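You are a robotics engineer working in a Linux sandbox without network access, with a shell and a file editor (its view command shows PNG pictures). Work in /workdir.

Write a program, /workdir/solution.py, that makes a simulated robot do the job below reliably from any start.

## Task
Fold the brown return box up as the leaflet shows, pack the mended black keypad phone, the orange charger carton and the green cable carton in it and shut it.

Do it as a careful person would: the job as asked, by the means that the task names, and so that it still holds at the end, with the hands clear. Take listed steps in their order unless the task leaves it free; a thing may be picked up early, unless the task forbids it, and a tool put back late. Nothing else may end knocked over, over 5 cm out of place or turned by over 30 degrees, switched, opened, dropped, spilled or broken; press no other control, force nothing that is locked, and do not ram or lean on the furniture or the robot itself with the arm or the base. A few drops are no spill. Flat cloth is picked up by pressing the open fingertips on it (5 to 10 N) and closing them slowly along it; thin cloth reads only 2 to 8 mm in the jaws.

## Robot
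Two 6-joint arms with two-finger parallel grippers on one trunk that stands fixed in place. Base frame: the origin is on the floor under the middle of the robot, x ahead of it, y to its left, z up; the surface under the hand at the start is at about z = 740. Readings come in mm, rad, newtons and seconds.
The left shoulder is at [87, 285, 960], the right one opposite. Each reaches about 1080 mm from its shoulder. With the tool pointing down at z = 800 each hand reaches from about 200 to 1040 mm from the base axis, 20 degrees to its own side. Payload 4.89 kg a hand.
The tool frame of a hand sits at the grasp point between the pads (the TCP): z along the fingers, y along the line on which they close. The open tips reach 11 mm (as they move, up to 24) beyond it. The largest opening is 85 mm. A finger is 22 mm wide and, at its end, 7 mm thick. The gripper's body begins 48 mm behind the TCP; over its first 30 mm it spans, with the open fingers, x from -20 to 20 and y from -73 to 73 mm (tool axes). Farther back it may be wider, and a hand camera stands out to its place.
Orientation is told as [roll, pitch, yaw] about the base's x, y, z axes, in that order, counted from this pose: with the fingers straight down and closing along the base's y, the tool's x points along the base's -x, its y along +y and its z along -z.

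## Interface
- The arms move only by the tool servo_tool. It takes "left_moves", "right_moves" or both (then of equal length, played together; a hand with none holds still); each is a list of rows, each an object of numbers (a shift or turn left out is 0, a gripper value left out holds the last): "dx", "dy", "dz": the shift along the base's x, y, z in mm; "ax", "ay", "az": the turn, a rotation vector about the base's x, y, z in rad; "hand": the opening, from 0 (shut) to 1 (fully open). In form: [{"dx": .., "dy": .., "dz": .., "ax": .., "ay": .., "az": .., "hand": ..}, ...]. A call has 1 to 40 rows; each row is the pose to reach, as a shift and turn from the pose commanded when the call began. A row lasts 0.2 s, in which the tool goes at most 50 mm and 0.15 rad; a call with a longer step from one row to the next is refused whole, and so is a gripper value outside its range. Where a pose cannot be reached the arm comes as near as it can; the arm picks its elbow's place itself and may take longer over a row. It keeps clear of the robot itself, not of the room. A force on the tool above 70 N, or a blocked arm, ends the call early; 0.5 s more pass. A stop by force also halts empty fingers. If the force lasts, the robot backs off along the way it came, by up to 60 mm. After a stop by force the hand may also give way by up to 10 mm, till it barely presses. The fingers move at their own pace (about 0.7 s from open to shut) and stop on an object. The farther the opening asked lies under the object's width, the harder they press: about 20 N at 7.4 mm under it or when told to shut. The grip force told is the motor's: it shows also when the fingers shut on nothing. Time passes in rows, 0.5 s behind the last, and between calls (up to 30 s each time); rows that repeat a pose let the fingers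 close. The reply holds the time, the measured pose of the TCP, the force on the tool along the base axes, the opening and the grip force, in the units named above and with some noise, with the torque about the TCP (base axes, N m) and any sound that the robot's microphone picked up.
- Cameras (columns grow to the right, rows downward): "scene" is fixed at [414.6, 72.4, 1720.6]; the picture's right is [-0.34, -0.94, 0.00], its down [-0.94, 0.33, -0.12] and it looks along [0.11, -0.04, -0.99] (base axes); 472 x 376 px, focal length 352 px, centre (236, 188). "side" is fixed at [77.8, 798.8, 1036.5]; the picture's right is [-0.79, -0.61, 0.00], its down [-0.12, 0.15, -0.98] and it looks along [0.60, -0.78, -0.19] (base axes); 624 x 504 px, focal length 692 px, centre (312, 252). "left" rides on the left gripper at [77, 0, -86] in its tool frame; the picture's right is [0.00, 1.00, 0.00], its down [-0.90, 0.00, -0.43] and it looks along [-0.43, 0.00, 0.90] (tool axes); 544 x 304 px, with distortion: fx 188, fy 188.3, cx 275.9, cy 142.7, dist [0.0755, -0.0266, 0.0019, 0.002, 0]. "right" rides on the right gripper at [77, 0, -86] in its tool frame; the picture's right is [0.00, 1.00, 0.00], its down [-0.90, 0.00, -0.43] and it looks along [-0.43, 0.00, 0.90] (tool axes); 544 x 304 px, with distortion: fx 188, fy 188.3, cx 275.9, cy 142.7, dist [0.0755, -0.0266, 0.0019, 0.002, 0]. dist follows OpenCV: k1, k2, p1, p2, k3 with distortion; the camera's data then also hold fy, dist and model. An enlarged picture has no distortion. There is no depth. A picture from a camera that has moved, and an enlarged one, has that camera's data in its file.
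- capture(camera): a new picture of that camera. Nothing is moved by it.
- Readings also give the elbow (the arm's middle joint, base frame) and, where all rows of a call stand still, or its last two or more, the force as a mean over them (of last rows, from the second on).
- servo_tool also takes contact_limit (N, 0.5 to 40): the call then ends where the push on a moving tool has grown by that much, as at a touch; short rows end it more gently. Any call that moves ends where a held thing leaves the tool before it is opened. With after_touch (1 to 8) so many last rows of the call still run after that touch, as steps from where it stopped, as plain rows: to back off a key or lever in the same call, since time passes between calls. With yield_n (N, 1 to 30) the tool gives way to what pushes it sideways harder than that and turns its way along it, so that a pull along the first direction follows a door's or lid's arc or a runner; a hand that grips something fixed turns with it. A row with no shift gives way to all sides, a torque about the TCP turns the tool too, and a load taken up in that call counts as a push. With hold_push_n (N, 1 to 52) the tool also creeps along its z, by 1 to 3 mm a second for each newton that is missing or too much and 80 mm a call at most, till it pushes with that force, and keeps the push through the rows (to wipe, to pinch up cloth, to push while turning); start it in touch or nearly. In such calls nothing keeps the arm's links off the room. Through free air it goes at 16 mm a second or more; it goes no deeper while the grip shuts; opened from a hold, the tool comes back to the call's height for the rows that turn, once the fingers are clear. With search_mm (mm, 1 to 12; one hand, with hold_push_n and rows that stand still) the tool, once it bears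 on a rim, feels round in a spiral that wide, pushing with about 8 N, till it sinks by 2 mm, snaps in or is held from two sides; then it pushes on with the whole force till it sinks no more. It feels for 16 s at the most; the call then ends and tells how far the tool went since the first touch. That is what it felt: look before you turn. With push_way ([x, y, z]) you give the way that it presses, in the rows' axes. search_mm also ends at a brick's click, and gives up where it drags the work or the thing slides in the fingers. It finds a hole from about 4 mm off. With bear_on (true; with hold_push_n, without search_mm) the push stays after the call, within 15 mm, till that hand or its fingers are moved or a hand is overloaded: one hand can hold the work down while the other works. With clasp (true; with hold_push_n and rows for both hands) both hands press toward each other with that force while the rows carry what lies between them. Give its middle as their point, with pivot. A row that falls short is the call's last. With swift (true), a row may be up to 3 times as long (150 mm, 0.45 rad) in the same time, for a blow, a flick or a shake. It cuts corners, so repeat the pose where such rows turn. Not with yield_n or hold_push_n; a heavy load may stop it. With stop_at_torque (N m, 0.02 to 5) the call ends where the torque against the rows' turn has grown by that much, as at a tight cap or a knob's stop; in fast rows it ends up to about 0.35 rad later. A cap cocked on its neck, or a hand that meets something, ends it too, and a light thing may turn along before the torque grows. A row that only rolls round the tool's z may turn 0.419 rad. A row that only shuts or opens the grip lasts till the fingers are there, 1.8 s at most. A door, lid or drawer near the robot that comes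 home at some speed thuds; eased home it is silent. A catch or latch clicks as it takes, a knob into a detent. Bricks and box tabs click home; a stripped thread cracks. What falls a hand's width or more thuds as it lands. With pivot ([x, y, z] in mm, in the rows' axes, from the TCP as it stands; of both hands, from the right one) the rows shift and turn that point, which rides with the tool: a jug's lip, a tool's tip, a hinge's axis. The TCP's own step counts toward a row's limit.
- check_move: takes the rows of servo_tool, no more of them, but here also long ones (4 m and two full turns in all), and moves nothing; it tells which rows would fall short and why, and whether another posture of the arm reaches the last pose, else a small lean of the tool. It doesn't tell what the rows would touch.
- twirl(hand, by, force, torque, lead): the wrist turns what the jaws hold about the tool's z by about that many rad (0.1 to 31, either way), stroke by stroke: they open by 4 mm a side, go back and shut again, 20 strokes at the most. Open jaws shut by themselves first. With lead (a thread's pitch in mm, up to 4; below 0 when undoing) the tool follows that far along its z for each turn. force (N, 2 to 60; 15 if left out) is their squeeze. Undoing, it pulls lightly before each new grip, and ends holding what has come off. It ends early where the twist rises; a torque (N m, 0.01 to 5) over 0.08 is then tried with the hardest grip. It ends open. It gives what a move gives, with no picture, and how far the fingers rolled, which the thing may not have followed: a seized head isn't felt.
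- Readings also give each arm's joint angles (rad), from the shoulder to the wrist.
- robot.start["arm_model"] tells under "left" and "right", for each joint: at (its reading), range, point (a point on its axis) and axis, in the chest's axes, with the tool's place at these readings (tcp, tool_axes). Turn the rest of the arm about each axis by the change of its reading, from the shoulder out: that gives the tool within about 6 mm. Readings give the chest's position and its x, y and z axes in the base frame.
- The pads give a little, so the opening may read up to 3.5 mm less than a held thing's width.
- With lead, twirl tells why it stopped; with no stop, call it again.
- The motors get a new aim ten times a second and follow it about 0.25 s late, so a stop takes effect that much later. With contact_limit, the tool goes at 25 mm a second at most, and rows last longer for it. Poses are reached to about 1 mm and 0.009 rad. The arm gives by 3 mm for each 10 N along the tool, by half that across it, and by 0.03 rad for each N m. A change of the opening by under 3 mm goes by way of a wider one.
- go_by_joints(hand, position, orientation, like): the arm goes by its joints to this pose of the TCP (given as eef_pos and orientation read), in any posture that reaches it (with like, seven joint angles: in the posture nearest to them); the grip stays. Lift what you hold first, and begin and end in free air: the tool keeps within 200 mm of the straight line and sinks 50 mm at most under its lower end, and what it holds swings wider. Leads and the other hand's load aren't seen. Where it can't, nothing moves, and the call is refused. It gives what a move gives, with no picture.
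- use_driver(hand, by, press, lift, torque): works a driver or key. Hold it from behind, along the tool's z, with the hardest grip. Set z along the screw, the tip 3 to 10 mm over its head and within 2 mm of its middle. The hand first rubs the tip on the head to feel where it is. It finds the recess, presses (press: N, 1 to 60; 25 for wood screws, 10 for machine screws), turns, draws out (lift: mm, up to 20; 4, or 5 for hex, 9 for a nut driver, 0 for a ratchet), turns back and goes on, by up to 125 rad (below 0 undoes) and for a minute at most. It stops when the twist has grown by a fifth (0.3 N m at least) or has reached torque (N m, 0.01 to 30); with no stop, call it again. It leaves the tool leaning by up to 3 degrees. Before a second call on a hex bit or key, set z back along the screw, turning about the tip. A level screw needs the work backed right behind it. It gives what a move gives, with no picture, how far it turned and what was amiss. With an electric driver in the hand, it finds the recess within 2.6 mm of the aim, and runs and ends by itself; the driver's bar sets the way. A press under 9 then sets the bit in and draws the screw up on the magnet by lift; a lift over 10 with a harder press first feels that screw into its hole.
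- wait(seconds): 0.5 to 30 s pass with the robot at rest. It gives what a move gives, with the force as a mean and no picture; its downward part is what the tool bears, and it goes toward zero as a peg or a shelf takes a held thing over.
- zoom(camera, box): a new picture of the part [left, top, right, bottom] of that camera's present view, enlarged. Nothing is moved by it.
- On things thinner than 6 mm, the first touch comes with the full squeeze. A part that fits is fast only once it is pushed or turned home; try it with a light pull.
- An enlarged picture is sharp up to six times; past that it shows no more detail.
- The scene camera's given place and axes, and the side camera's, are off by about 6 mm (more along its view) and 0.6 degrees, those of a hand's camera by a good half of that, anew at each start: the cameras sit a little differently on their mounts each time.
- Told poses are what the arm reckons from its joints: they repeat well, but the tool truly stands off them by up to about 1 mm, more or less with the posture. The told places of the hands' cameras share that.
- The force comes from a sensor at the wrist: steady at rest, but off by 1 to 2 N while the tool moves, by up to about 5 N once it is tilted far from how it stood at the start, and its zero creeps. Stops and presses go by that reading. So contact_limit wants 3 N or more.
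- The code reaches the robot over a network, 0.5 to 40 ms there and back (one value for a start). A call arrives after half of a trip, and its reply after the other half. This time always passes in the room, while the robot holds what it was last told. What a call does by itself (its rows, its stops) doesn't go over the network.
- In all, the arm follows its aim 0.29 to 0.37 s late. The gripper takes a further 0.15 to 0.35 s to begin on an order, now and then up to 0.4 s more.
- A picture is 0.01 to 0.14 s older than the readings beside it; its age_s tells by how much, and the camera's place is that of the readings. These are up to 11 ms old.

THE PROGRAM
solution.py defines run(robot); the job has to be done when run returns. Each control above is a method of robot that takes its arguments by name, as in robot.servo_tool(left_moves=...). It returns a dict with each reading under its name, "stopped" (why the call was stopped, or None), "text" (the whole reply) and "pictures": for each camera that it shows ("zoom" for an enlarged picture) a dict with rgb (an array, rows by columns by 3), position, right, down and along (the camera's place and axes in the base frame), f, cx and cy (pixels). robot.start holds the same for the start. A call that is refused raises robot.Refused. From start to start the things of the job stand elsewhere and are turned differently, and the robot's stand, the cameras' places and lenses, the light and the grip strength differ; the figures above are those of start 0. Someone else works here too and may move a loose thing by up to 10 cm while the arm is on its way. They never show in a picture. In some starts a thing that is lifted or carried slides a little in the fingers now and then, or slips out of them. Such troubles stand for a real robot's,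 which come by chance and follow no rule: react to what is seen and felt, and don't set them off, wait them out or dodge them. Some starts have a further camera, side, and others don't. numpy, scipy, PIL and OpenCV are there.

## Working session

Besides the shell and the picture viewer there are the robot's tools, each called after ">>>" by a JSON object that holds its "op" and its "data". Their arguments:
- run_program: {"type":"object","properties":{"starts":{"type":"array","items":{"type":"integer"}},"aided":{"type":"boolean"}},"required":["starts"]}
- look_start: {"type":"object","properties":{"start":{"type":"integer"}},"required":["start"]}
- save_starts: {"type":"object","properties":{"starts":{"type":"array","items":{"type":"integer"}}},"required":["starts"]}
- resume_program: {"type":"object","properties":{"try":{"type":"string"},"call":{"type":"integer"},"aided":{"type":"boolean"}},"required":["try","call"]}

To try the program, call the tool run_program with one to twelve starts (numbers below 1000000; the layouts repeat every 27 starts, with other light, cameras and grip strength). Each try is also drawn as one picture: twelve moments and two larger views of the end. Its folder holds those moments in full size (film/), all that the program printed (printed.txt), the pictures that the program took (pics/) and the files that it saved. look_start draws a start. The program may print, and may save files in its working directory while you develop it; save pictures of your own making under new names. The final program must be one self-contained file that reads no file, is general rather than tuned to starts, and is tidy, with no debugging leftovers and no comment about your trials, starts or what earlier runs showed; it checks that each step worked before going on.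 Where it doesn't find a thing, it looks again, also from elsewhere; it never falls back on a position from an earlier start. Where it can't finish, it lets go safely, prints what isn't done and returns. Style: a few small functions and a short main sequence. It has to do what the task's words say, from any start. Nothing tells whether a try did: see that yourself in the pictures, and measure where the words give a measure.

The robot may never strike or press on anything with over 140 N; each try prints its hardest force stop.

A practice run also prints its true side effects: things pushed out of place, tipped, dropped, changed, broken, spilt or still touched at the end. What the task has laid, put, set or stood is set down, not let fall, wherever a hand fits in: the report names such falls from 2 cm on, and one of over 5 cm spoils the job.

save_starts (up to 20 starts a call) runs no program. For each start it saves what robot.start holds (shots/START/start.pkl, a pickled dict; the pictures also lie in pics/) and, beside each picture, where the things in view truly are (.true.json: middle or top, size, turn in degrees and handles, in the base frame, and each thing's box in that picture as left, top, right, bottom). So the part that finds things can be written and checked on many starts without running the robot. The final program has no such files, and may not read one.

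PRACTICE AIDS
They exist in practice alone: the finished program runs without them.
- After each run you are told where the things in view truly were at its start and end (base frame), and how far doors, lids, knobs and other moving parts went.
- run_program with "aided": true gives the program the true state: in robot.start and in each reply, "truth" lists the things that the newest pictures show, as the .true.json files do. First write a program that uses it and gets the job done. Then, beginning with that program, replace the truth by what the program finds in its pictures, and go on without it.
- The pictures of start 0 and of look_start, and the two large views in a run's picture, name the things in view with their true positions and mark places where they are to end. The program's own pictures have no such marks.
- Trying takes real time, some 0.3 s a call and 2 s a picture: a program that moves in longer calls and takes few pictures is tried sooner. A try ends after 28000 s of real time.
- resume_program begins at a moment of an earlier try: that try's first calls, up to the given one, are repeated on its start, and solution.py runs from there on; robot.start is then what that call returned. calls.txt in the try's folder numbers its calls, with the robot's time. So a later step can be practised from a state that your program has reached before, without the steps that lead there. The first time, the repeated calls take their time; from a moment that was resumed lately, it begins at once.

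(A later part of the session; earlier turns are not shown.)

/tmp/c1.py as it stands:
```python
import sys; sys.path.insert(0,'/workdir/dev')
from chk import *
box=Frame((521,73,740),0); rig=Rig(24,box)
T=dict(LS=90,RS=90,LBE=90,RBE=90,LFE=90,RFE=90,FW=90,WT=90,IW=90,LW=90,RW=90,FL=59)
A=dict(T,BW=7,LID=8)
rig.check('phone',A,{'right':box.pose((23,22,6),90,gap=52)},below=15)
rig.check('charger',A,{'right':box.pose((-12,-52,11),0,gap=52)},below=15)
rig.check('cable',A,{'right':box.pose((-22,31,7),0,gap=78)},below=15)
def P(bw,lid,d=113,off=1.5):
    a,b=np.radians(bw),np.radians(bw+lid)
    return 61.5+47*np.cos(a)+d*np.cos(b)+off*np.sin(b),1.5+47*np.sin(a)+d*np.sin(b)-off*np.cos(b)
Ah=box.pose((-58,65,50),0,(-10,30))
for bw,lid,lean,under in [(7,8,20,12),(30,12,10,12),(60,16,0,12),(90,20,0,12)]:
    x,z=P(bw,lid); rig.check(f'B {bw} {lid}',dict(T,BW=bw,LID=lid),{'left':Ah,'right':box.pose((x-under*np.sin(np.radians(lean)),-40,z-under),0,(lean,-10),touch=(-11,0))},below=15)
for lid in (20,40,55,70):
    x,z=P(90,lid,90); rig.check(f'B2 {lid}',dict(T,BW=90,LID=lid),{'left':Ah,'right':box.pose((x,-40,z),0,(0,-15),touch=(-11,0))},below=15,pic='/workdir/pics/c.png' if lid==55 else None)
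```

```bash
cd /workdir; cat src/3see.py src/dbg.py; cat /tmp/lib.py; cat /tmp/g3.py
```

```text
# ---------------------------------------------------------------- seeing

CELL = 3.0  # of the map of the table
MAP = np.stack(np.meshgrid(np.arange(120, 1020, CELL), np.arange(-480, 540, CELL), TABLE, indexing="ij"), -1)[:, :, 0]


def grown(mask, by):
    """The mask grown by so many cells, or shrunk if that is negative."""
    disc = cv2.getStructuringElement(cv2.MORPH_ELLIPSE, (2 * abs(by) + 1,) * 2)
    return (cv2.dilate if by > 0 else cv2.erode)(mask.astype(np.uint8), disc) > 0


def largest(mask):
    _, labels, stats, _ = cv2.connectedComponentsWithStats(mask.astype(np.uint8))
    return labels == 1 + np.argmax(stats[1:, cv2.CC_STAT_AREA]) if len(stats) > 1 else mask


def footprint(solids):
    """The cells of the map under these convex bodies."""
    mask = np.zeros(MAP.shape[:2], np.uint8)
    for corners in solids:
        cv2.fillConvexPoly(mask, cv2.convexHull(np.round((corners - MAP[0, 0])[:, 1::-1] / CELL).astype(np.int32)), 1)
    return mask > 0


class Camera:
    """What is learnt about a hand's camera: the table's colour in it, and how far it sits off its told place."""

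    def __init__(self):
        self.tint, self.error = None, np.zeros(6)

    def colours(self, rgb):
        """Warmth, greenness and brightness of each pixel against those of the table, on log scales."""
        r, g, b = np.log(cv2.GaussianBlur(rgb.astype(np.float32), (0, 0), 0.7) + 4).transpose(2, 0, 1)
        colours = np.dstack([r - b, 2 * g - r - b, (r + g + b) / 3])
        lit = colours[(colours[..., 2] > 4.1) & (abs(colours[..., 1] - 0.07) < 0.2)]
        if self.tint is None:  # the table is the bluest of the large areas
            levels = np.arange(-0.8, 0.3, 0.02)
            warmth = next((w for w in levels if np.sum(abs(lit[:, 0] - w) < 0.05) > 0.025 * r.size), -0.35) + 0.04
        else:
            warmth = self.tint[0]
        table = lit[abs(lit[:, 0] - warmth) < 0.12]
        if self.tint is None or len(table) > 0.03 * r.size:
            self.tint = np.median(table, 0)
        return (colours - self.tint).transpose(2, 0, 1)


class View:
    """A picture from a hand's camera, sorted into colours."""

    def __init__(self, picture, camera, gap):
        self.camera, self.position = camera, vec(*picture["position"])
        self.axes = np.array([picture[way] for way in ("right", "down", "along")])
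        self.lens = np.array([[picture["f"], 0, picture["cx"]], [0, picture.get("fy", picture["f"]), picture["cy"]], [0, 0, 1]])
        self.distortion = vec(*picture.get("dist", [0] * 5))
        warm, green, light = camera.colours(picture["rgb"])
        down, right = abs((np.indices(warm.shape).T.clip((self.lens[1, 2], 0)) - self.lens[1::-1, 2]).T / picture["f"])
        fingers = (down > 0.03 + gap / 800 + 0.4 * np.maximum(right - 0.15 - gap / 230, 0)) & ((right > gap / 280) | (down > 0.7))
        plain = abs(green) < 0.25
        table = (abs(warm) < 0.18) & plain & (light > -0.6)
        card = (warm > 0.6) & (warm < 1.15) & plain & (light > -1.1)
        thing = grown(grown(~(table | card | fingers), -2), 2)
        self.masks = {"table": table, "card": card, "ground": table | card, "thing": thing,
                      "orange": thing & (warm > 1.15) & (light > -1.1), "green": thing & (green > 0.45) & (light > -1.1),
                      "black": thing & (light < -0.6) & (warm < 0.55)}

    def project(self, points):
        """Where points of the room appear in a picture of focal length 1 without distortion."""
        error = self.camera.error
        inside = ((points - self.position) @ self.axes.T + error[:3]) @ turn(*error[3:]).T
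        return inside[..., :2] / np.maximum(inside[..., 2:], 10)

    def sample(self, points, *names):
        """Whether the picture shows these colours at these points of the room."""
        rays = self.project(points).reshape(-1, 2).clip(-1.6, 1.6)
        pixels = cv2.projectPoints(np.c_[rays, np.ones(len(rays))], np.zeros(3), np.zeros(3), self.lens, self.distortion)[0]
        x, y = np.round(pixels[:, 0]).astype(int).T
        height, width = self.masks["table"].shape
        within = (x >= 0) & (x < width) & (y >= 0) & (y < height) & (abs(rays) < 1.6).all(1)
        return [(within & self.masks[name][y % height, x % width]).reshape(points.shape[:-1]) for name in names]

    def border(self, inner, outer):
        """Points of the picture where two colours meet."""
        y, x = np.nonzero(grown(self.masks[inner], 2) & grown(self.masks[outer], 2))
        pixels = np.c_[x, y][::3].astype(float)
        return cv2.undistortPoints(pixels[:, None], self.lens, self.distortion)[:, 0] if len(x) else np.zeros((0, 2))

    def outside(self, solids, points):
        """How many pixels the points lie outside the outline of the convex bodies."""
        nearest = np.full(len(points), np.inf)
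        for corners in solids:
            flat = self.project(corners)
            hull = flat[cv2.convexHull(flat.astype(np.float32), returnPoints=False)[:, 0]]
            normals = (np.roll(hull, -1, 0) - hull)[:, ::-1] * (1, -1)
            normals /= np.linalg.norm(normals, axis=1, keepdims=True) + 1e-12
            nearest = np.minimum(nearest, (points @ normals.T - (hull * normals).sum(1)).max(1))
        return nearest * self.lens[0, 0]


class Borders:
    """The borders between two colours in some views, to which the outline of a shape is fitted."""

    def __init__(self, views, inner, outer, around, within):
        self.points = [(view, view.border(inner, outer)) for view in views]
        self.points = [(view, points[abs(view.outside(around, points)) < within]) for view, points in self.points]

    def gaps(self, solids):
        return np.concatenate([view.outside(solids, points) for view, points in self.points])

    def misfit(self, solids, scale=2.0):
        gaps = self.gaps(solids) / scale
        return gaps / np.sqrt(1 + gaps ** 2)

    def share(self, solids):
        """The share of the border near the bodies that lies on their outline."""
        gaps = abs(self.gaps(solids))
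        return np.sum(gaps < 2.5) / (np.sum(gaps < 10) + 20)

    def fit(self, shape, guess, doubt):
        """Changes the numbers in `guess` till the bodies that `shape` makes of them match the borders."""
        numbers = guess = vec(*guess)
        for scale in (6, 1.5):
            numbers = least_squares(lambda n: np.r_[self.misfit(shape(n), scale), (n - guess) / doubt], numbers,
                                    x_scale=doubt, ftol=1e-4, max_nfev=25).x
        return numbers


def chart(views, *names, height=0.0):
    """Maps that tell where the views show these colours, so high over the table."""
    return np.any([view.sample(MAP + vec(0, 0, height), *names) for view in views], axis=0).astype(np.float32)


def search(score, ring_score, shape, yaws):
    """The frame in which the footprint of `shape` covers most of one score, and a ring round it most of the other."""
    centre, found = (150, 170), []
    for yaw in yaws:
        mask = footprint(shape(Frame(*MAP[centre][:2], yaw)))
        ring = grown(mask, 5) & ~mask
        reach = abs(np.argwhere(ring) - centre).max()
        part = np.s_[centre[0] - reach:centre[0] + reach + 1, centre[1] - reach:centre[1] + reach + 1]
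        match = sum(cv2.filter2D(values, -1, pattern[part].astype(np.float32), borderType=cv2.BORDER_CONSTANT)
                    for values, pattern in ((score, mask), (ring_score, ring)))
        found.append((match.max(), Frame(*MAP.reshape(-1, 3)[match.argmax(), :2], yaw)))
    return max(found, key=lambda pair: pair[0])[1]


def search_box(views, folds, yaws):
    card, table = chart(views, "card", "table")
    return search(card - table, table - card, lambda frame: panels(frame, folds), yaws)


def fit_box(views, box, folds, creases=()):
    """Fits the box, and the angles of the creases named, to the views. Returns them, or None if it doesn't fit."""
    folds, borders = dict(folds), Borders(views, "card", "table", panels(box, folds), 60)
    for names in (creases, ()) if creases else [()]:
        box = Frame(*borders.fit(lambda n: panels(Frame(*n), folds), [*box.origin[:2], box.yaw], vec(50, 50, 20)))
        for name in names:
            cost = lambda angle: np.sum(borders.misfit(panels(box, {**folds, name: angle})) ** 2) + abs(angle - folds.get(name, 0)) / 8
            folds[name] = min(range(-45, 106, 3), key=cost)
    log_fit(box, folds, creases, borders.share(panels(box, folds)))
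    return (box, folds) if borders.share(panels(box, folds)) > 0.6 else None


def calibrate(views, cameras, box):
    """Fits the cameras' errors to views of the flat blank from different sides."""
    def shape(numbers):
        for camera, error in zip(cameras, numbers[3:].reshape(-1, 6)):
            camera.error = error
        return panels(Frame(*numbers[:3]), {})
    doubt = np.r_[50, 50, 20, np.tile([1.5, 1.5, 1.5, 0.15, 0.15, 0.15], len(cameras))]
    borders = Borders(views, "card", "table", panels(box, {}), 24)
    solids = shape(borders.fit(shape, np.r_[box.origin[:2], box.yaw, np.zeros(6 * len(cameras))], doubt))
    log_fit(box, {}, (), borders.share(solids))
    return borders.share(solids) > 0.75


def find_good(views, good, area, box):
    """The frame of a good, if the views show it in that area of the map."""
    foreign = [other.colour for other in GOODS if other.colour not in (good.colour, "black")]
    thing, ground, own, *others = chart(views, "thing", "ground", good.colour, *foreign, height=good.height) * area
    shape = lambda frame: [frame.world(body(good))]
    rough = search(thing + 2 * own - ground - 4 * sum(others), (ground - thing) / 2, shape, range(-90, 90, 10))
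    z = TABLE + CARD * all(abs(box.local(rough.origin)[:2]) < (FLOOR_X, FLOOR_Y))
    borders = Borders(views, "thing", "ground", shape(rough), 12)
    found = Frame(*borders.fit(lambda n: shape(Frame(*n, z)), [*rough.origin[:2], rough.yaw], vec(10, 10, 10)), z)
    top = footprint(shape(found))
    log_good(good, rough, found, own[top].mean(), thing[top].mean(), borders.share(shape(found)))
    return found if own[top].mean() > 0.1 and thing[top].mean() > 0.5 and borders.share(shape(found)) > 0.5 else None
import time, builtins
from PIL import Image
np.set_printoptions(precision=1, suppress=True, linewidth=200)
def print(*a):
    with open('log.txt','a') as f: builtins.print(*a,file=f)
SHORT={'left side':'LS','right side':'RS','left front ear':'LFE','right front ear':'RFE','left back ear':'LBE','right back ear':'RBE','front wall':'FW','wall top':'WT','inner wall':'IW','back wall':'BW','lid':'LID','lid flap':'FL','left lid wing':'LW','right lid wing':'RW'}
class Spy:
    """wraps the robot: keeps the truth, logs stops and sounds"""
    def __init__(s,robot):
        s._r=robot; s.start=robot.start; s.Refused=robot.Refused; s.truth={}; s.fresh=[]; s.cams={}; s.n=0; s.calls=0; s.t0=time.time(); s.note(robot.start)
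    def note(s,r):
        s.fresh=[]
        for t in r.get('truth') or []:
            n=t['name'].replace('brown return box ',''); s.truth[n]=t; s.fresh.append(n)
        for c,p in (r.get('pictures') or {}).items():
            if c!='zoom': s.cams[c]=p
        if r.get('stopped') and 'as much as was asked' not in r['stopped']: print('   STOP',r['stopped'][:200])
        for l in r.get('text','').split('\n'):
            if any(w in l for w in ('sound','click','thud','heard','crack','out of reach')): print('   SOUND',l[:200])
        if 'left_eef_pos' in r: s.last=r
        return r
    def __getattr__(s,name):
        f=getattr(s._r,name)
        def g(*a,**k):
            s.calls+=1
            return s.note(f(*a,**k))
        return g
def log(arms,box,tag,*hands):
    s=arms.robot
    if type(s._r).__name__=='Mock': s._r.tag='after '+tag; return
    b=s.truth.get('brown return box'); out=f"#{s.calls} t{arms.state['t']:.0f} {tag}:"
    for h in hands: out+=f" {h[0]} e={(arms.pose(h)[0]-arms.aim[h][0])@box.axes} F={arms.force(h)@box.axes} g={arms.pose(h)[2]:.1f}/{arms.state[h+'_grip_force']:.0f}N"
    if b and 'brown return box' in s.fresh: out+=f" | {box.local(b['centre'])[:2]} {(b['yaw']+90-box.yaw+180)%360-180:.0f} {b['tilt']}"
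    out+=' '+' '.join(f"{v}={s.truth[k]['now']:.0f}" for k,v in SHORT.items() if k in s.fresh and abs(s.truth[k]['now'])>=1)
    print(out)
def shot(arms,cam,name,at=None,size=330):
    s=arms.robot
    if type(s._r).__name__=='Mock': return
    if at is None or cam in SIDE or cam not in s.cams: p=s.capture(camera=cam)['pictures'][cam]
    if at is not None:
        c=s.cams[cam]; d=np.array(at)-c['position']; z=d@c['along']
        x=c['cx']+c['f']*(d@c['right'])/z; y=c['cy']+c['f']*(d@c['down'])/z; w=c['f']*size/z/2
        H,W=c['rgb'].shape[:2]; hh=w*H/W
        p=s.zoom(camera=cam,box=[int(max(0,x-w)),int(max(0,y-hh)),int(min(W,x+w)),int(min(H,y+hh))])['pictures']['zoom']
    if name: s.n+=1; Image.fromarray(p['rgb']).save(f'v{s.n:02d}_{name}.png')
def true_box(robot):
    T=robot.truth; b=T['brown return box']; c=vec(*b['centre'][:2]); a=b['yaw']+90
    return Frame(c[0],c[1],wrapped(a))
def resume(robot,lift=15):
    robot=Spy(robot)
    if type(robot._r).__name__!='Mock':
        if lift: st=robot.servo_tool(left_moves=[dict(dz=lift)]*2,right_moves=[dict(dz=lift)]*2)
        else: st=robot.start
        robot.capture(camera='scene')
        if 'brown return box' not in robot.truth: robot.capture(camera='left'); robot.capture(camera='right')
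        robot.start=st
    arms=Arms(robot)
    return robot,arms,true_box(robot)

NAMES={'phone':'mended black keypad phone','charger carton':'orange charger carton','cable carton':'green cable carton'}
import pickle,time,json,sys,glob
for f in sorted(glob.glob('/workdir/src/[0-9]*.py')): exec(open(f).read())
np.set_printoptions(precision=1,suppress=True,linewidth=200)
NAMES={'phone':'mended black keypad phone','charger carton':'orange charger carton','cable carton':'green cable carton'}
STARTS=[1, 2, 3, 5, 6, 8, 9, 10, 12, 14, 17, 19]
def load(n):
    V=pickle.load(open(f'/workdir/runs/037_start{n}/views.pkl','rb')); return V,V[0]['truth']
def tframe(t): return Frame(*t['centre'][:2],wrapped(t['yaw']+90))
import pickle,time,json,sys
for f in ('1core','2model','3see'): exec(open(f'/workdir/src/{f}.py').read())
np.set_printoptions(precision=1,suppress=True,linewidth=200)
NAMES={'phone':'mended black keypad phone','charger carton':'orange charger carton','cable carton':'green cable carton'}
def log_fit(box,folds,creases,share): print('   fit',round(share,2),[(c,folds[c]) for c in creases])
def log_good(good,rough,found,own,thing,share):
    t=T[NAMES[good.name]]; print(f'   {good.name:15s}',rough.origin[:2]-t['centre'][:2],found.origin[:2]-t['centre'][:2],f"{wrapped(found.yaw-t['yaw']-90,180):.1f} own {own:.2f} thing {thing:.2f} share {share:.2f}")
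ims=[]
for n in (0,8,14,18,7):
    V=pickle.load(open(f'/workdir/runs/034_start{n}/views.pkl','rb'))
    T={t['name']:t for t in json.load(open(f'/workdir/shots/{n}/pics/000_scene.true.json'))['things']}; b=T['brown return box']
    cams={h:Camera() for h in SIDE}; t0=time.time()
    views=[View(v['pic'],cams[v['hand']],0) for v in V]
    box=search_box(views[:2],{},range(-180,180,4)); t1=time.time()
    print(n,'true',b['centre'][:2],b['yaw']+90,'search',box.origin[:2],box.yaw,round(t1-t0,1))
    calibrate(views,list(cams.values()),box); t2=time.time()
    box,_=fit_box(views,box,{},['left side','flap']); t3=time.time()
    print('  ',box.origin[:2]-b['centre'][:2],round(wrapped(box.yaw-b['yaw']-90),2),round(t2-t1,1),round(t3-t2,1))
    table,=chart(views[:2],'table'); g=largest((grown(table,-1))|footprint(panels(box,{})))&(table>0); P=MAP[g]; lo,hi=P.min(0),P.max(0); print('  table',lo,hi)
    area=((MAP>=lo)&(MAP<=hi)).all(2)
    thing,ground=chart(views[:2],'thing','ground')
    leaf=largest(area&~grown(table,1)&~grown(footprint(panels(box,{})),4)&((thing+ground)>0))
    for good in GOODS: find_good(views[:2],good,area&~leaf,box)
    print('  t',round(time.time()-t3,1))
    row=[]
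    for v,d in [list(zip(views,V))[i] for i in (1,3)]:
        im=d['pic']['rgb'].copy()
        for k,c in (('thing',(255,255,255)),('orange',(255,0,0)),('green',(0,255,0)),('black',(255,0,255))): im[v.masks[k]]=im[v.masks[k]]*0.4+np.array(c)*0.6
        row.append(im)
    m=np.dstack([leaf*255,thing*120+area*60,table*255]).astype(np.uint8)[::-1,::-1]; row.append(np.pad(m,((0,4),(0,0),(0,0))))
    ims.append(np.hstack(row))
cv2.imwrite('/workdir/pics/m.png',np.vstack(ims)[...,::-1])
```

```bash
cd /workdir; cat dev/core.py | sed -n 1,112p; cat dev/fold1.py
```

```text
import cv2
import numpy as np
from scipy.optimize import least_squares
from scipy.spatial.transform import Rotation

SIDE = {"left": 1, "right": -1}
OTHER = {"left": "right", "right": "left"}
DOWN = np.diag([-1.0, 1.0, -1.0])   # the tool's axes at orientation [0, 0, 0]
OPEN = 85.0
TABLE = 740.0


class Failed(Exception):
    """A step could not be done."""


def vec(*xs):
    return np.array(xs, float)


def turn(x=0.0, y=0.0, z=0.0):
    """Rotation matrix of a rotation vector given in degrees."""
    return Rotation.from_rotvec([x, y, z], degrees=True).as_matrix()


def tip_reach(gap):
    """How far the fingertips stand beyond the TCP at this opening."""
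    return float(np.interp(gap, [0, 20, 40, 60, 85], [24, 24, 22.3, 18.8, 11]))


class Frame:
    """A level frame on the table. For the box: x toward the lid, y to the left."""

    def __init__(self, origin, yaw):
        self.origin, self.yaw, self.axes = vec(*origin), yaw, turn(z=yaw)

    def world(self, p):
        return np.asarray(p, float) @ self.axes.T + self.origin

    def local(self, p):
        return (np.asarray(p, float) - self.origin) @ self.axes

    def pose(self, point, yaw=0.0, lean=(0, 0), gap=0.0, touch=(0, 0)):
        """Hand pose that puts the fingertips at `point`: their middle, or the spot `touch` (x, y) beside it.
        The hand's body leans by so many degrees toward x and y."""
        tilt = turn(-lean[1], lean[0])
        tcp = vec(*point) - tilt @ vec(*touch, -tip_reach(gap))
        return self.world(tcp), self.axes @ tilt @ turn(z=yaw) @ DOWN, gap


class Arms:
    """Both arms, moved through lists of poses (position, axes, opening)."""

    def __init__(self, robot):
        self.robot, self.state = robot, robot.start
        self.aim = {hand: self.pose(hand) for hand in SIDE}

    def pose(self, hand):
        axes = Rotation.from_euler("xyz", self.state[hand + "_orientation"]).as_matrix() @ DOWN
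        return vec(*self.state[hand + "_eef_pos"]), axes, self.state[hand + "_opening"]

    def force(self, hand):
        return vec(*self.state[hand + "_contact_force"])

    def wait(self, seconds):
        self.state = self.robot.wait(seconds=seconds)

    def steps(self, hand, poses, speed):
        """The way through the poses, cut into rows of 0.2 s at `speed` mm/s."""
        rows, (p, axes, _) = [], self.aim[hand]
        for q, new_axes, gap in poses:
            spin = Rotation.from_matrix(new_axes @ axes.T).as_rotvec()
            n = max(1, int(np.ceil(max(np.linalg.norm(q - p) / (0.2 * speed), np.linalg.norm(spin) / 0.14) - 0.01)))
            rows += [(p + (q - p) * i / n, Rotation.from_rotvec(spin * i / n).as_matrix() @ axes, gap)
                     for i in range(1, n + 1)]
            p, axes = q, new_axes
        return rows

    def move(self, ways, speed=230.0, **options):
        """Moves each hand of `ways` through its poses. Returns why it stopped early, or None."""
        rows = {hand: self.steps(hand, poses, speed) for hand, poses in ways.items()}
        count = max(map(len, rows.values()))
        for first in range(0, count, 40):
            moves = {}
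            for hand, way in rows.items():
                part = (way + way[-1:] * count)[first:min(first + 40, count)]
                moves[hand + "_moves"] = [self.row(hand, pose) for pose in part]
                self.aim[hand] = part[-1]
            self.state = self.robot.servo_tool(**moves, **options)
            short = [hand for hand in ways if hand + " hand out of reach" in self.state["text"]]
            if self.state["stopped"] or short:
                for hand in SIDE if self.state["stopped"] else ways:
                    self.aim[hand] = (*self.pose(hand)[:2], self.aim[hand][2])
                return self.state["stopped"] or "out of reach"
        return None

    def row(self, hand, pose):
        p, axes, _ = self.aim[hand]
        numbers = [*(pose[0] - p), *Rotation.from_matrix(pose[1] @ axes.T).as_rotvec(), np.clip(pose[2] / OPEN, 0, 1)]
        return dict(zip(("dx", "dy", "dz", "ax", "ay", "az", "hand"), map(float, numbers)))

    def go(self, hand, *poses, **options):
        return self.move({hand: poses}, **options)

    def both(self, way, **options):
        """Moves both hands; `way` gives the poses for the left (1) and the right (-1) one."""
        return self.move({hand: way(s) for hand, s in SIDE.items()}, **options)

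    def shifted(self, hand, by, gap=None):
        p, axes, old_gap = self.aim[hand]
        return p + by, axes, old_gap if gap is None else gap


FLOOR_X, FLOOR_Y, WALL = 61.5, 96.5, 47.0
EAR_X = 58.2
FRONT = 98.9   # from the front crease to the inner wall's edge


def polar(radius, angle):
    return radius * vec(np.cos(np.radians(angle)), np.sin(np.radians(angle)))


def between(a, b):
    """Frames from a to b in small steps, turning about the blank's middle."""
    p, q = a.world((48, 0, 0)), b.world((48, 0, 0))
    n = int(max(np.linalg.norm(q - p) / 25, abs(b.yaw - a.yaw) / 6)) + 1
    yaws = np.linspace(a.yaw, b.yaw, n + 1)
    return [Frame(c - turn(z=yaw) @ vec(48, 0, 0), yaw) for c, yaw in zip(np.linspace(p, q, n + 1), yaws)]


def carry_blank(arms, frames, flip=1):
    """Takes the flat blank between both hands by the edges of its sides and moves it through the frames."""
    def at(box, s, clear, z):
        s *= flip
        return box.pose((38, s * (FLOOR_Y + WALL + clear), z), 90 - 90 * flip, touch=(0, -7 * s))
    first, last = frames[0], frames[-1]
    arms.both(lambda s: [at(first, s, 10, 80)])
    arms.both(lambda s: [at(first, s, 10, 6)])
    arms.both(lambda s: [at(first, s, 10, -0.5), at(first, s, -3, -0.5)], speed=25)
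    log(arms, first, 'squeezed', 'left', 'right')
    arms.both(lambda s: [at(first, s, -3, 3)] * 2 + [at(box, s, -3, 3) for box in frames] + [at(last, s, -3, 3)] * 2 + [at(last, s, -3, 0.5)], speed=150)
    log(arms, last, 'carried', 'left', 'right')
    arms.both(lambda s: [at(last, s, 8, 1), at(last, s, 8, 1), at(last, s, 12, 30), at(last, s, 12, 90)])
    log(arms, last, 'let go', 'left', 'right')


class Crease:
    """A crease that lies on the table, and the poses of a shut hand that pushes its flap with the fingers' narrow side."""

    def __init__(self, box, spot, out, yaw):
        self.box, self.spot, self.out, self.yaw = box, vec(*spot), vec(*out), yaw

    def at(self, away, z, lean=0.0):
        return self.box.pose((*(self.spot + away * self.out), z), self.yaw, lean * self.out, touch=-11 * self.out)

    def arc(self, angle, radius, lean=0.0, z=0.0):
        away, up = polar(radius, angle)
        return self.at(away, up + z, lean)


def catch_edge(arms, hand, crease, width, push):
    """Sets the fingertips on the table and presses them against the flap's edge. Returns their distance from the crease and their height."""
    arms.go(hand, crease.at(width + 8, 90))
    arms.go(hand, crease.at(width + 8, 5))
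    rest = arms.force(hand)
    arms.go(hand, crease.at(width + 8, -2), speed=20)
    low = arms.pose(hand)[0][2] - crease.at(0, 0)[0][2] - 0.3
    arms.go(hand, crease.at(width + 8, low))
    reach = width - push / 2.5
    for _ in range(4):
        arms.go(hand, crease.at(reach, low), speed=25)
        felt = (arms.force(hand) - rest) @ crease.box.axes[:, :2] @ crease.out
        log(arms, crease.box, f'edge low={low:.1f} reach={reach-width:.1f} push={felt:.1f}', hand)
        reach += (felt - push) / 2.5
        if felt > 0.6 * push:
            return reach, low
    raise Failed("no edge felt")


def fold_side(arms, hand, box):
    s = SIDE[hand]
    crease = Crease(box, (0, s * FLOOR_Y), (0, s), -90 * s)
    r, low = catch_edge(arms, hand, crease, WALL, 8)
    arms.go(hand, *[crease.arc(a, r, 0, low) for a in (0, 5, 10, 15, 20)], speed=40)
    log(arms, box, 'side20', hand)
    rise = [(30, r, 10), (40, r, 17), (50, r - 1, 24), (60, r - 3, 30), (70, 39, 30), (80, 38, 30)]
    arms.go(hand, *[crease.arc(*step, low) for step in rise], speed=40)
    log(arms, box, 'side80', hand)
    arms.go(hand, *[crease.arc(a, 38, lean, 2.5) for a, lean in ((90, 25), (105, 20), (120, 15), (135, 15))], speed=60)
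    log(arms, box, 'side135', hand)
    for a in (145, 155, 165):
        arms.go(hand, crease.arc(a, 38, 10, 2.5), speed=40)
        log(arms, box, f'side{a}', hand)
        if arms.force(hand)[2] > 22: break
    shot(arms,'side','over',box.world((0,50*s,20)),300)
    arms.wait(3)
    arms.go(hand, *[crease.arc(a, r, 15, 2.5) for a, r in ((145, 39), (125, 39), (105, 40), (85, 42), (65, 46), (65, 90))], speed=120)
    log(arms, box, 'side done', hand)


def hold_floor(arms, hand, box):
    """Presses the floor to the table with the fingertips."""
    s = SIDE[hand]
    at = lambda z: box.pose((0, s * 42, z), -90 * s, (0, s * 20), 20)
    arms.go(hand, at(90))
    arms.go(hand, at(16))
    arms.go(hand, at(-5), speed=40)
    log(arms, box, 'hold', hand)


def swap(arms, box, holder):
    """The holder lets go, and the other hand takes its place."""
    s = SIDE[holder]
    up = arms.shifted(holder, vec(0, 0, 90))
    arms.move({holder: [up, box.pose((0, s * 150, 95), -90 * s)], OTHER[holder]: [box.pose((0, -s * 70, 100), 90 * s, (0, -s * 20), 20)]})
    hold_floor(arms, OTHER[holder], box)


def fold_ear(arms, hand, box, end, most=165):
    """Sweeps the shut fingers round the ear's crease, low down so that the side stays where it is."""
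    s = SIDE[hand]
    def at(angle, z=9.0, clear=0.0):
        c, n = polar(1, angle)
        off, lean = 1.5 + 11 * abs(n) + 7 * abs(c) + clear, np.interp(angle, [60, 150], [1, 0])
        tip = end * (EAR_X + 30 * c + off * n), s * (99 - 30 * n + off * c), z
        return box.pose(tip, 0, (end * 8 * lean, s * 20 * lean))
    arms.go(hand, at(0, 90, 38))
    arms.go(hand, at(0, 9, 38), at(0, 9, 20), *[at(a) for a in np.linspace(0, most, 10)], speed=110)
    log(arms, box, 'ear swept', hand)
    arms.go(hand, at(140), at(115), at(90), at(70), at(70), at(70, 40), at(70, 90), speed=200)
    log(arms, box, 'ear done', hand)


def raise_front(arms, hand, box):
    s = SIDE[hand]
    crease = Crease(box, (-FLOOR_X, 0), (-1, 0), 0)
    r, low = catch_edge(arms, hand, crease, FRONT, 6)
    arms.go(hand, *[crease.at(r + d, low + z) for d, z in [(-0.5, 5), (-1.5, 10), (-3, 16), (-7, 25), (-15, 36), (-28, 45)]], speed=50)
    log(arms, box, 'curled', hand)
    arms.go(hand, crease.at(85, 38), crease.at(106, 25), crease.at(108, 15), speed=100)
    at = lambda away, z: box.pose((-FLOOR_X - away, 42 * s, z), 0, (0, 15 * s), touch=(11, 0))
    arms.go(hand, at(106, 5), speed=100)
    log(arms, box, 'released', hand)
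    way = [(93, 5), (86, 14), (78, 28), (66, 43), (52, 55), (36, 64), (20, 72), (5, 75), (-10, 75), (-24, 72), (-37, 65)]
    arms.go(hand, *[at(*spot) for spot in way], speed=60)
    log(arms, box, f'front', hand)
    for spot in [(-41, 56), (-44, 48), (-45, 40), (-44, 32), (-43, 24)]:
        arms.go(hand, at(*spot), speed=40)
        log(arms, box, f'press {spot}', hand)
        if spot[1] in (56,40,24): shot(arms,'side',f'p{spot[1]}',box.world((-50,0,40)),240)
        if arms.force(hand)[2] > 25: return False
    return True


def tuck_front(arms, hand, box):
    s = SIDE[hand]
    other = OTHER[hand]
    at = lambda x, z, gap: box.pose((x, 25 * s, z), -90 * s, (-3, 18 * s), gap)
    arms.go(hand, box.pose((15, 5 * s, 60), -90 * s, (20, s * 15)), box.pose((0, 35 * s, 85), -90 * s, (10, s * 20), 60), at(-48, 80, 60))
    log(arms, box, 'holder gone', other)
    arms.go(hand, at(-48, 21, 60), speed=80)
    log(arms, box, 'straddled', hand, other)
    shot(arms,'side','straddle',box.world((-50,0,40)),240)
    arms.go(hand, at(-52, 21, 35), speed=20)
    log(arms, box, 'gap35', hand, other)
    arms.go(hand, at(-56, 21, 22), speed=20)
    log(arms, box, 'gap22', hand, other)
    shot(arms,'side','gap22',box.world((-50,0,40)),240)
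    arms.go(hand, at(-56, 21, 0), speed=20)
    log(arms, box, 'pinched', hand, other)
    shot(arms,'side','pinched',box.world((-50,0,40)),240)
    arms.go(other, arms.shifted(other, vec(10, 0, 10)), arms.shifted(other, vec(10, 0, 60)), box.pose((0, -150 * s, 110)))
    arms.go(hand, at(-56, 21, 26), speed=40)
    arms.go(hand, at(-56, 90, 26))
    log(arms, box, 'opened', hand)
    shot(arms,'side','done',box.world((-50,0,30)),240)


def hold_back(arms, hand, box):
    s = SIDE[hand]
    at = lambda z: box.pose((15, -5 * s, z), -90 * s, (20, s * 15))
    arms.go(hand, at(40))
    arms.go(hand, at(16))
    arms.go(hand, at(-5), speed=40)
    log(arms, box, 'hold', hand)
```

```bash
cd /workdir; cat dev/m7.py dev/lid1.py dev/pack1.py dev/m3.py dev/c1.py
```

```text
def run(robot):
    robot,arms,box=resume(robot,0)
    old=Frame((560,68,740),0)
    arms.aim['left']=old.pose((15,-5,-5),-90,(20,15))
    arms.aim['right']=old.pose((-FLOOR_X+37,-42,65),0,(0,-15),touch=(11,0))
    if type(robot._r).__name__=='Mock':
        box=Frame((568,69,740),0); ways={h:[p] for h,p in arms.aim.items()}; arms=Arms(robot); arms.move(ways)
    else: robot.capture(camera='side'); shot(arms,'right',None)
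    print(box.origin,box.yaw)
    at = lambda away, z, y=-42: box.pose((-FLOOR_X - away, y, z), 0, (0, -15), touch=(11, 0))
    arms.go('right', *[at(*spot) for spot in [(-33, 56), (-36, 49), (-44, 47), (-52, 45), (-56,38), (-56, 28), (-54, 20)]], speed=40)
    log(arms, box, f'press', 'right','left')
    arms.go('left',arms.shifted('left',vec(0,0,-4)))
    inner = lambda x, z: box.pose((x, -42, z), 0, (0, -15), touch=(-11, 0))
    arms.go('right',inner(-31,15),inner(-32,5),inner(-41,5),inner(-49,8),inner(-57,10),speed=40)
    log(arms, box, f'in', 'left', 'right')
    for (x, z) in [(-63, 11), (-67, 11), (-71, 11), (-75, 11), (-79, 11)]:
        arms.go('right',inner(x, z), speed=20)
        log(arms, box, f'in {x}', 'left', 'right')
        if arms.force('right')[0] > 30: break
    shot(arms,'side','in',box.world((-50,0,30)),300)
    for (x, z) in [(x+6, 9), (x+12, 7), (x+18, 6), (x+24, 6), (x+30, 6)]:
        arms.go('right',inner(x, z), speed=20)
        log(arms, box, f'out {x}', 'left', 'right')
    arms.go('right',inner(-40, 8),inner(-35, 70), speed=100)
    log(arms, box, 'released', 'left', 'right')
    top = lambda z: box.pose((-62, -42, z), 0, (0, -15))
    arms.go('right', top(70))
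    for z in (50,46,42,39):
        arms.go('right', top(z), speed=40)
        log(arms, box, f'top{z}', 'right')
    arms.go('right', top(90))
    log(arms, box, 'done', 'right')
    shot(arms,'side','done',box.world((-50,0,30)),300)


LID_X, FLAP_X, WING_Y, LIP = 108.5, 221.5, 92.0, 38.5


def press(arms, hand, box, x, y, yaw, lean, start=40):
    """Holds the card down on the table with the shut fingertips."""
    at = lambda z: box.pose((x, y, z), yaw, lean)
    arms.go(hand, at(start))
    arms.go(hand, at(14), at(-5), speed=70)
    log(arms, box, 'hold', hand)


def lift_flap(arms, hand, crease, width, push, lean=20):
    """Lifts a flat flap by friction on its edge, far enough to stay off the table."""
    r, low = catch_edge(arms, hand, crease, width, push)
    arms.go(hand, *[crease.arc(a, r, lean * np.clip((a - 20) / 30, 0, 1), low) for a in range(0, 56, 5)], speed=40)
    log(arms, crease.box, 'lifted', hand)
    arms.go(hand, crease.arc(45, width + 2, lean / 2), crease.arc(30, width + 8), crease.at(width + 10, 12), crease.at(width + 10, 6), speed=100)
    log(arms, crease.box, 'let go', hand)


def fold_flap(arms, hand, crease, width, most, hold):
    """Gets under the edge of a lifted flap and folds it over, well past the upright since it springs back."""
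    edge = [crease.arc(a, width - 1.5, 0, -9) for a in (25, 35, 45, 60, 75, 90)]
    over = [crease.arc(a, width - 9, 0, 2.5) for a in np.linspace(105, most, 5)]
    arms.go(hand, *edge, speed=60)
    log(arms, crease.box, 'upright', hand)
    arms.go(hand, *over, speed=60)
    log(arms, crease.box, 'over', hand)
    if hold:
        arms.wait(hold)
    arms.go(hand, *over[-2::-1], crease.arc(80, width - 4), crease.arc(55, width + 6), crease.at(width, 90), speed=120)
    log(arms, crease.box, 'folded', hand)


def hold_lid(arms, hand, box, start=40):
    s = SIDE[hand]
    press(arms, hand, box, 175, 30 * s, -90 * s, (-10, 20 * s), start)


def raise_back(arms, box):
    flap = Crease(box, (FLAP_X, -40), (1, 0), 0)
    arms.move({'left': [box.pose((175, 30, 90), -90, (-10, 20))], 'right': [flap.at(LIP + 8, 100)]})
    hold_lid(arms, 'left', box, 20)
    lift_flap(arms, 'right', flap, LIP, 10, 10)
    arms.go('left', box.pose((175, 30, 80), -90, (-10, 20)), box.pose((-15, 25, 85), 0, (-12, 20)))
    press(arms, 'left', box, -15, 25, 0, (-12, 20))
    back = Crease(box, (FLOOR_X, -40), (1, 0), 0)
    way = [(3.8, 192), (10, 191), (20, 190), (30, 189), (45, 188), (60, 187), (75, 186), (90, 185), (100, 185), (108, 185)]
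    for part in (way[:3], way[3:6], way[6:8], way[8:]):
        arms.go('right', *[back.arc(a, r, 0, -9) for a, r in part], speed=100)
        log(arms, box, f'back {part[-1]}', 'right', 'left')
    shot(arms, 'side', 'back', box.world((80, 0, 90)), 400)
    arms.go('right', *[back.arc(a, r, 0, -9) for a, r in ((95, 185), (80, 186), (65, 188), (52, 195), (45, 215), (50, 235))], speed=200)
    log(arms, box, 'back released', 'right', 'left')
    at = lambda a, r: box.pose((FLOOR_X + polar(r, a)[0], -30, polar(r, a)[1]), 90, (-10, -20))
    arms.go('right', back.arc(65, 235), at(80, 215), at(80, 150), at(72, 113.5))
    arms.go('right', *[at(a, 113.5) for a in (60, 45, 30, 15, 6)], speed=100)
    log(arms, box, 'laid back', 'right', 'left')
    hold_lid(arms, 'right', box, 12)
    shot(arms, 'side', 'laid', box.world((80, 0, 50)), 400)


def fold_wing(arms, hand, box):
    s = SIDE[hand]
    wing = Crease(box, (178, s * WING_Y), (0, s), -90 * s)
    lift_flap(arms, hand, wing, LIP, 7)
    fold_flap(arms, hand, wing, LIP, 163, 3)


def crease_lid(arms, box):
    arms.go('left', box.pose((-15, 25, 30), 0, (-12, 20)), speed=60)
    arms.go('left', box.pose((5, 25, 130), 0, (-12, 20)), box.pose((100, 150, 130), -90))
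    log(arms, box, 'tray free', 'right')
    fold_wing(arms, 'left', box)
    shot(arms, 'side', 'wing', box.world((80, 0, 50)), 400)
    arms.go('left', box.pose((175, 50, 90), -90, (-10, 20)))
    hold_lid(arms, 'left', box)
    arms.go('right', box.pose((175, -30, 90), 90, (-10, -20)))
    fold_wing(arms, 'right', box)
    flap = Crease(box, (FLAP_X, -40), (1, 0), 0)
    arms.go('right', flap.at(LIP + 10, 90))
    arms.go('right', flap.at(LIP + 10, 6))
    fold_flap(arms, 'right', flap, LIP, 120, 0)
    shot(arms, 'side', 'flap', box.world((80, 0, 50)), 400)
    arms.move({'right': [flap.at(LIP, 140), box.pose((-10, -40, 140), 0, (0, -15))]})
    arms.go('right', box.pose((-10, -40, 50), 0, (0, -15)))
    arms.move({'left': [box.pose((175, 30, 10), -90, (-10, 20)), box.pose((165, 30, 100), -90, (-10, 20))], 'right': [box.pose((-15, -40, 5), 0, (0, -15))]}, speed=60)
    log(arms, box, 'tray down', 'right')
    arms.move({'left': [box.pose((100, 200, 150), -90)], 'right': [box.pose((-15, -40, 100), 0, (0, -15)), box.pose((0, -200, 150))]})
    log(arms, box, 'clear', 'right')
    shot(arms, 'side', 'done', box.world((80, 0, 50)), 400)


def nearest_yaw(yaw, wanted):
    """The same line of the jaws, half turns apart, that lies nearest to `wanted`."""
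    return (yaw - wanted + 90) % 180 + wanted - 90


def pack(arms, box, thing, width, across, offset, low, spot, place_yaw, slide=0):
    """thing: frame with x along the long side."""
    yaw = nearest_yaw(thing.yaw + (0 if across else 90), box.yaw + place_yaw) - thing.yaw
    grip = lambda z, gap: thing.pose(turn(z=yaw) @ vec(offset, 0, z), yaw, gap=gap)
    wide = min(width + 16, OPEN)
    arms.go('right', grip(90, wide))
    arms.go('right', grip(low, wide))
    lift = tip_reach(width) - tip_reach(wide)
    arms.go('right', arms.shifted('right', vec(0, 0, lift), width + 4), arms.shifted('right', vec(0, 0, lift), width - 9))
    arms.wait(0.5)
    log(arms, box, 'gripped', 'right')
    def at(z, gap, dx=0):
        p, axes, _ = box.pose(vec(spot[0] + dx, spot[1], z) + turn(z=place_yaw) @ vec(offset, 0, 0), place_yaw, gap=width)
        return p, axes, gap
    arms.go('right', arms.shifted('right', vec(0, 0, 65)), at(low + 65, width - 9, -slide))
    arms.go('right', at(low + 8, width - 9, -slide), speed=150)
    arms.go('right', at(low + 3.3, width - 9, -slide), at(low + 3.3, width - 9), speed=40)
    log(arms, box, 'set down', 'right')
    arms.go('right', at(low + 3.3, width + 6))
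    arms.go('right', at(90, width + 6))
    log(arms, box, 'let go', 'right')


def on_lid(wall, lid, along, flap=0.0, down=0.0):
    """A point (x, z) on the outside of the lid, or `down` its flap, at these angles of the creases."""
    last = wall + lid + (flap if down else 0)
    return vec(FLOOR_X, 1.5) + polar(WALL, wall) + polar(along, wall + lid) + polar(down, wall + lid + flap) + polar(1.5, last - 90)


def shut_lid(arms, box):
    behind = lambda p, lean=0: box.pose((p[0], -40, p[1]), 0, (lean, -15), touch=(-11, 0))
    before = lambda p: box.pose((p[0], 40, p[1]), 0, (-5, 15), touch=(11, 0))
    strip = lambda z: box.pose((-58, 70, z), 0, (-10, 25))
    arms.move({'left': [strip(100), strip(60)], 'right': [behind((100, 130)), behind((240, 130), 20)]})
    arms.move({'left': [strip(45)], 'right': [behind((240, 12), 20)]}, speed=150)
    log(arms, box, 'ready', 'left', 'right')
    under = lambda wall, lid, lean: behind(on_lid(wall, lid, 113) - polar(13, 90 - lean), lean)
    arms.go('right', behind((215, 16), 20), under(10, 8, 20), under(25, 11, 12), under(40, 13, 5), under(55, 15, 0), speed=120)
    log(arms, box, 'rising', 'left', 'right')
    arms.go('right', *[behind(on_lid(wall, lid, 98)) for wall, lid in ((70, 17), (80, 19), (90, 21), (90, 33), (90, 45))], speed=120)
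    log(arms, box, 'lid45', 'left', 'right')
    shot(arms, 'side', 'lid45', box.world((0, 0, 60)), 330)
    arms.go('left', strip(56), box.pose((-100, 70, 65), 0, (-10, 25)), before((-90, 100)))
    log(arms, box, 'left off', 'left', 'right')
    arms.go('right', *[behind(on_lid(90, lid, 98)) for lid in (52, 59, 66)], speed=60)
    log(arms, box, 'lid66', 'left', 'right')
    flap = lambda lid, angle: before(on_lid(90, lid, 113, angle, 22))
    arms.go('left', flap(58, 45), flap(66, 62), speed=80)
    log(arms, box, 'taken over', 'left', 'right')
    shot(arms, 'side', 'taken', box.world((0, 0, 60)), 330)
    arms.go('right', behind((-30, 115)), behind((75, 80)), behind((72, 28)), behind((63, 28)), speed=150)
    log(arms, box, 'backed', 'left', 'right')
    arms.go('left', *[flap(66, a) for a in (75, 90, 100, 110)], speed=40)
    log(arms, box, 'flap bent', 'left', 'right')
    shot(arms, 'side', 'bent', box.world((0, 0, 60)), 330)
    arms.go('left', flap(71, 108), flap(77, 104), speed=40)
    log(arms, box, 'flap in', 'left', 'right')
    shot(arms, 'side', 'in', box.world((0, 0, 60)), 330)
    arms.go('left', before((-62, 54)), before((-64, 90)), speed=80)
    log(arms, box, 'released', 'left', 'right')
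    arms.go('left', before((-25, 90)))
    arms.go('left', before((-25, 60)), before((-25, 48)), speed=40)
    log(arms, box, 'pressed', 'left', 'right')
    shot(arms, 'side', 'pressed', box.world((0, 0, 60)), 330)
    arms.go('left', before((-25, 100)), speed=80)
    log(arms, box, 'left up', 'left', 'right')
    arms.go('right', behind((75, 30)), behind((75, 100)), speed=80)
    log(arms, box, 'right up', 'left', 'right')
    arms.move({'left': [box.pose((-25, 220, 130))], 'right': [box.pose((75, -200, 130))]})
    shot(arms, 'side', 'shut', box.world((0, 0, 60)), 330)
    arms.wait(10)
    shot(arms, 'scene', 'shut', box.world((0, 0, 60)), 330)
    log(arms, box, 'end')
def run(robot):
    robot,arms,box=resume(robot)
    if type(robot._r).__name__=='Mock': box=Frame((520,68,740),0)
    else:
        at=lambda x,z,g: box.pose((x,25,z),-90,(0,10),g)
        arms.go('left',at(-58,90,30)); arms.go('left',at(-58,20,30)); arms.go('left',at(-58,20,0))
        arms.go('left',at(-58,21,0),at(-58-55,21,0),at(-58-55,20,0),speed=100)
        arms.go('left',at(-113,20,30)); arms.go('left',at(-113,90,30))
        robot.capture(camera='left'); box=true_box(robot); print(box.origin,box.yaw)
    raise_back(arms,box)
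    crease_lid(arms,box)
import pickle
def run(robot):
    robot=Spy(robot); arms=Arms(robot); base=Frame(0,0); out=[]
    def snap(tag,hands=SIDE):
        arms.wait(0.5)
        for h in hands:
            r=robot.capture(camera=h); out.append(dict(tag=tag,hand=h,pic=r['pictures'][h],pose=arms.pose(h),truth={k:dict(v) for k,v in robot.truth.items()}))
    try:
        arms.both(lambda s:[base.pose((530,30+240*s,380),-90*s,(0,-8*s),OPEN)])
        snap('survey')
        m=Frame(*true_box(robot).world(MIDDLE)[:2])
        arms.both(lambda s:[m.pose((0,100*s,170),-90*s,gap=OPEN)]); snap('look')
        arms.both(lambda s:[m.pose((-20,125*s,200),0,gap=OPEN)]); snap('y0')
        arms.both(lambda s:[m.pose((-30,150*s,200),60*s,gap=OPEN)]); snap('y60')
        arms.move(left=[m.pose((0,250,200),0,gap=OPEN)],right=[m.pose((-20,-200,200),0,gap=OPEN)])
        for g in GOODS:
            for k in range(2):
                t=robot.truth[NAMES[g.name]]; f=Frame(*t['centre'][:2],wrapped(t['yaw']+90+g.twist,180))
                arms.go('right',f.pose((g.grip[0],0,90),gap=OPEN)); snap(g.name,['right'])
                if np.linalg.norm(f.origin[:2]-robot.truth[NAMES[g.name]]['centre'][:2])<5: break
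                print('moved',g.name,f.origin,robot.truth[NAMES[g.name]]['centre'])
    except Missed as e: print('missed',e,arms.state['text'])
    print('grip',arms.state['left_grip_force'],'real',time.time()-robot.t0,'sim',arms.state['t'])
    pickle.dump(out,open('views.pkl','wb'))
```

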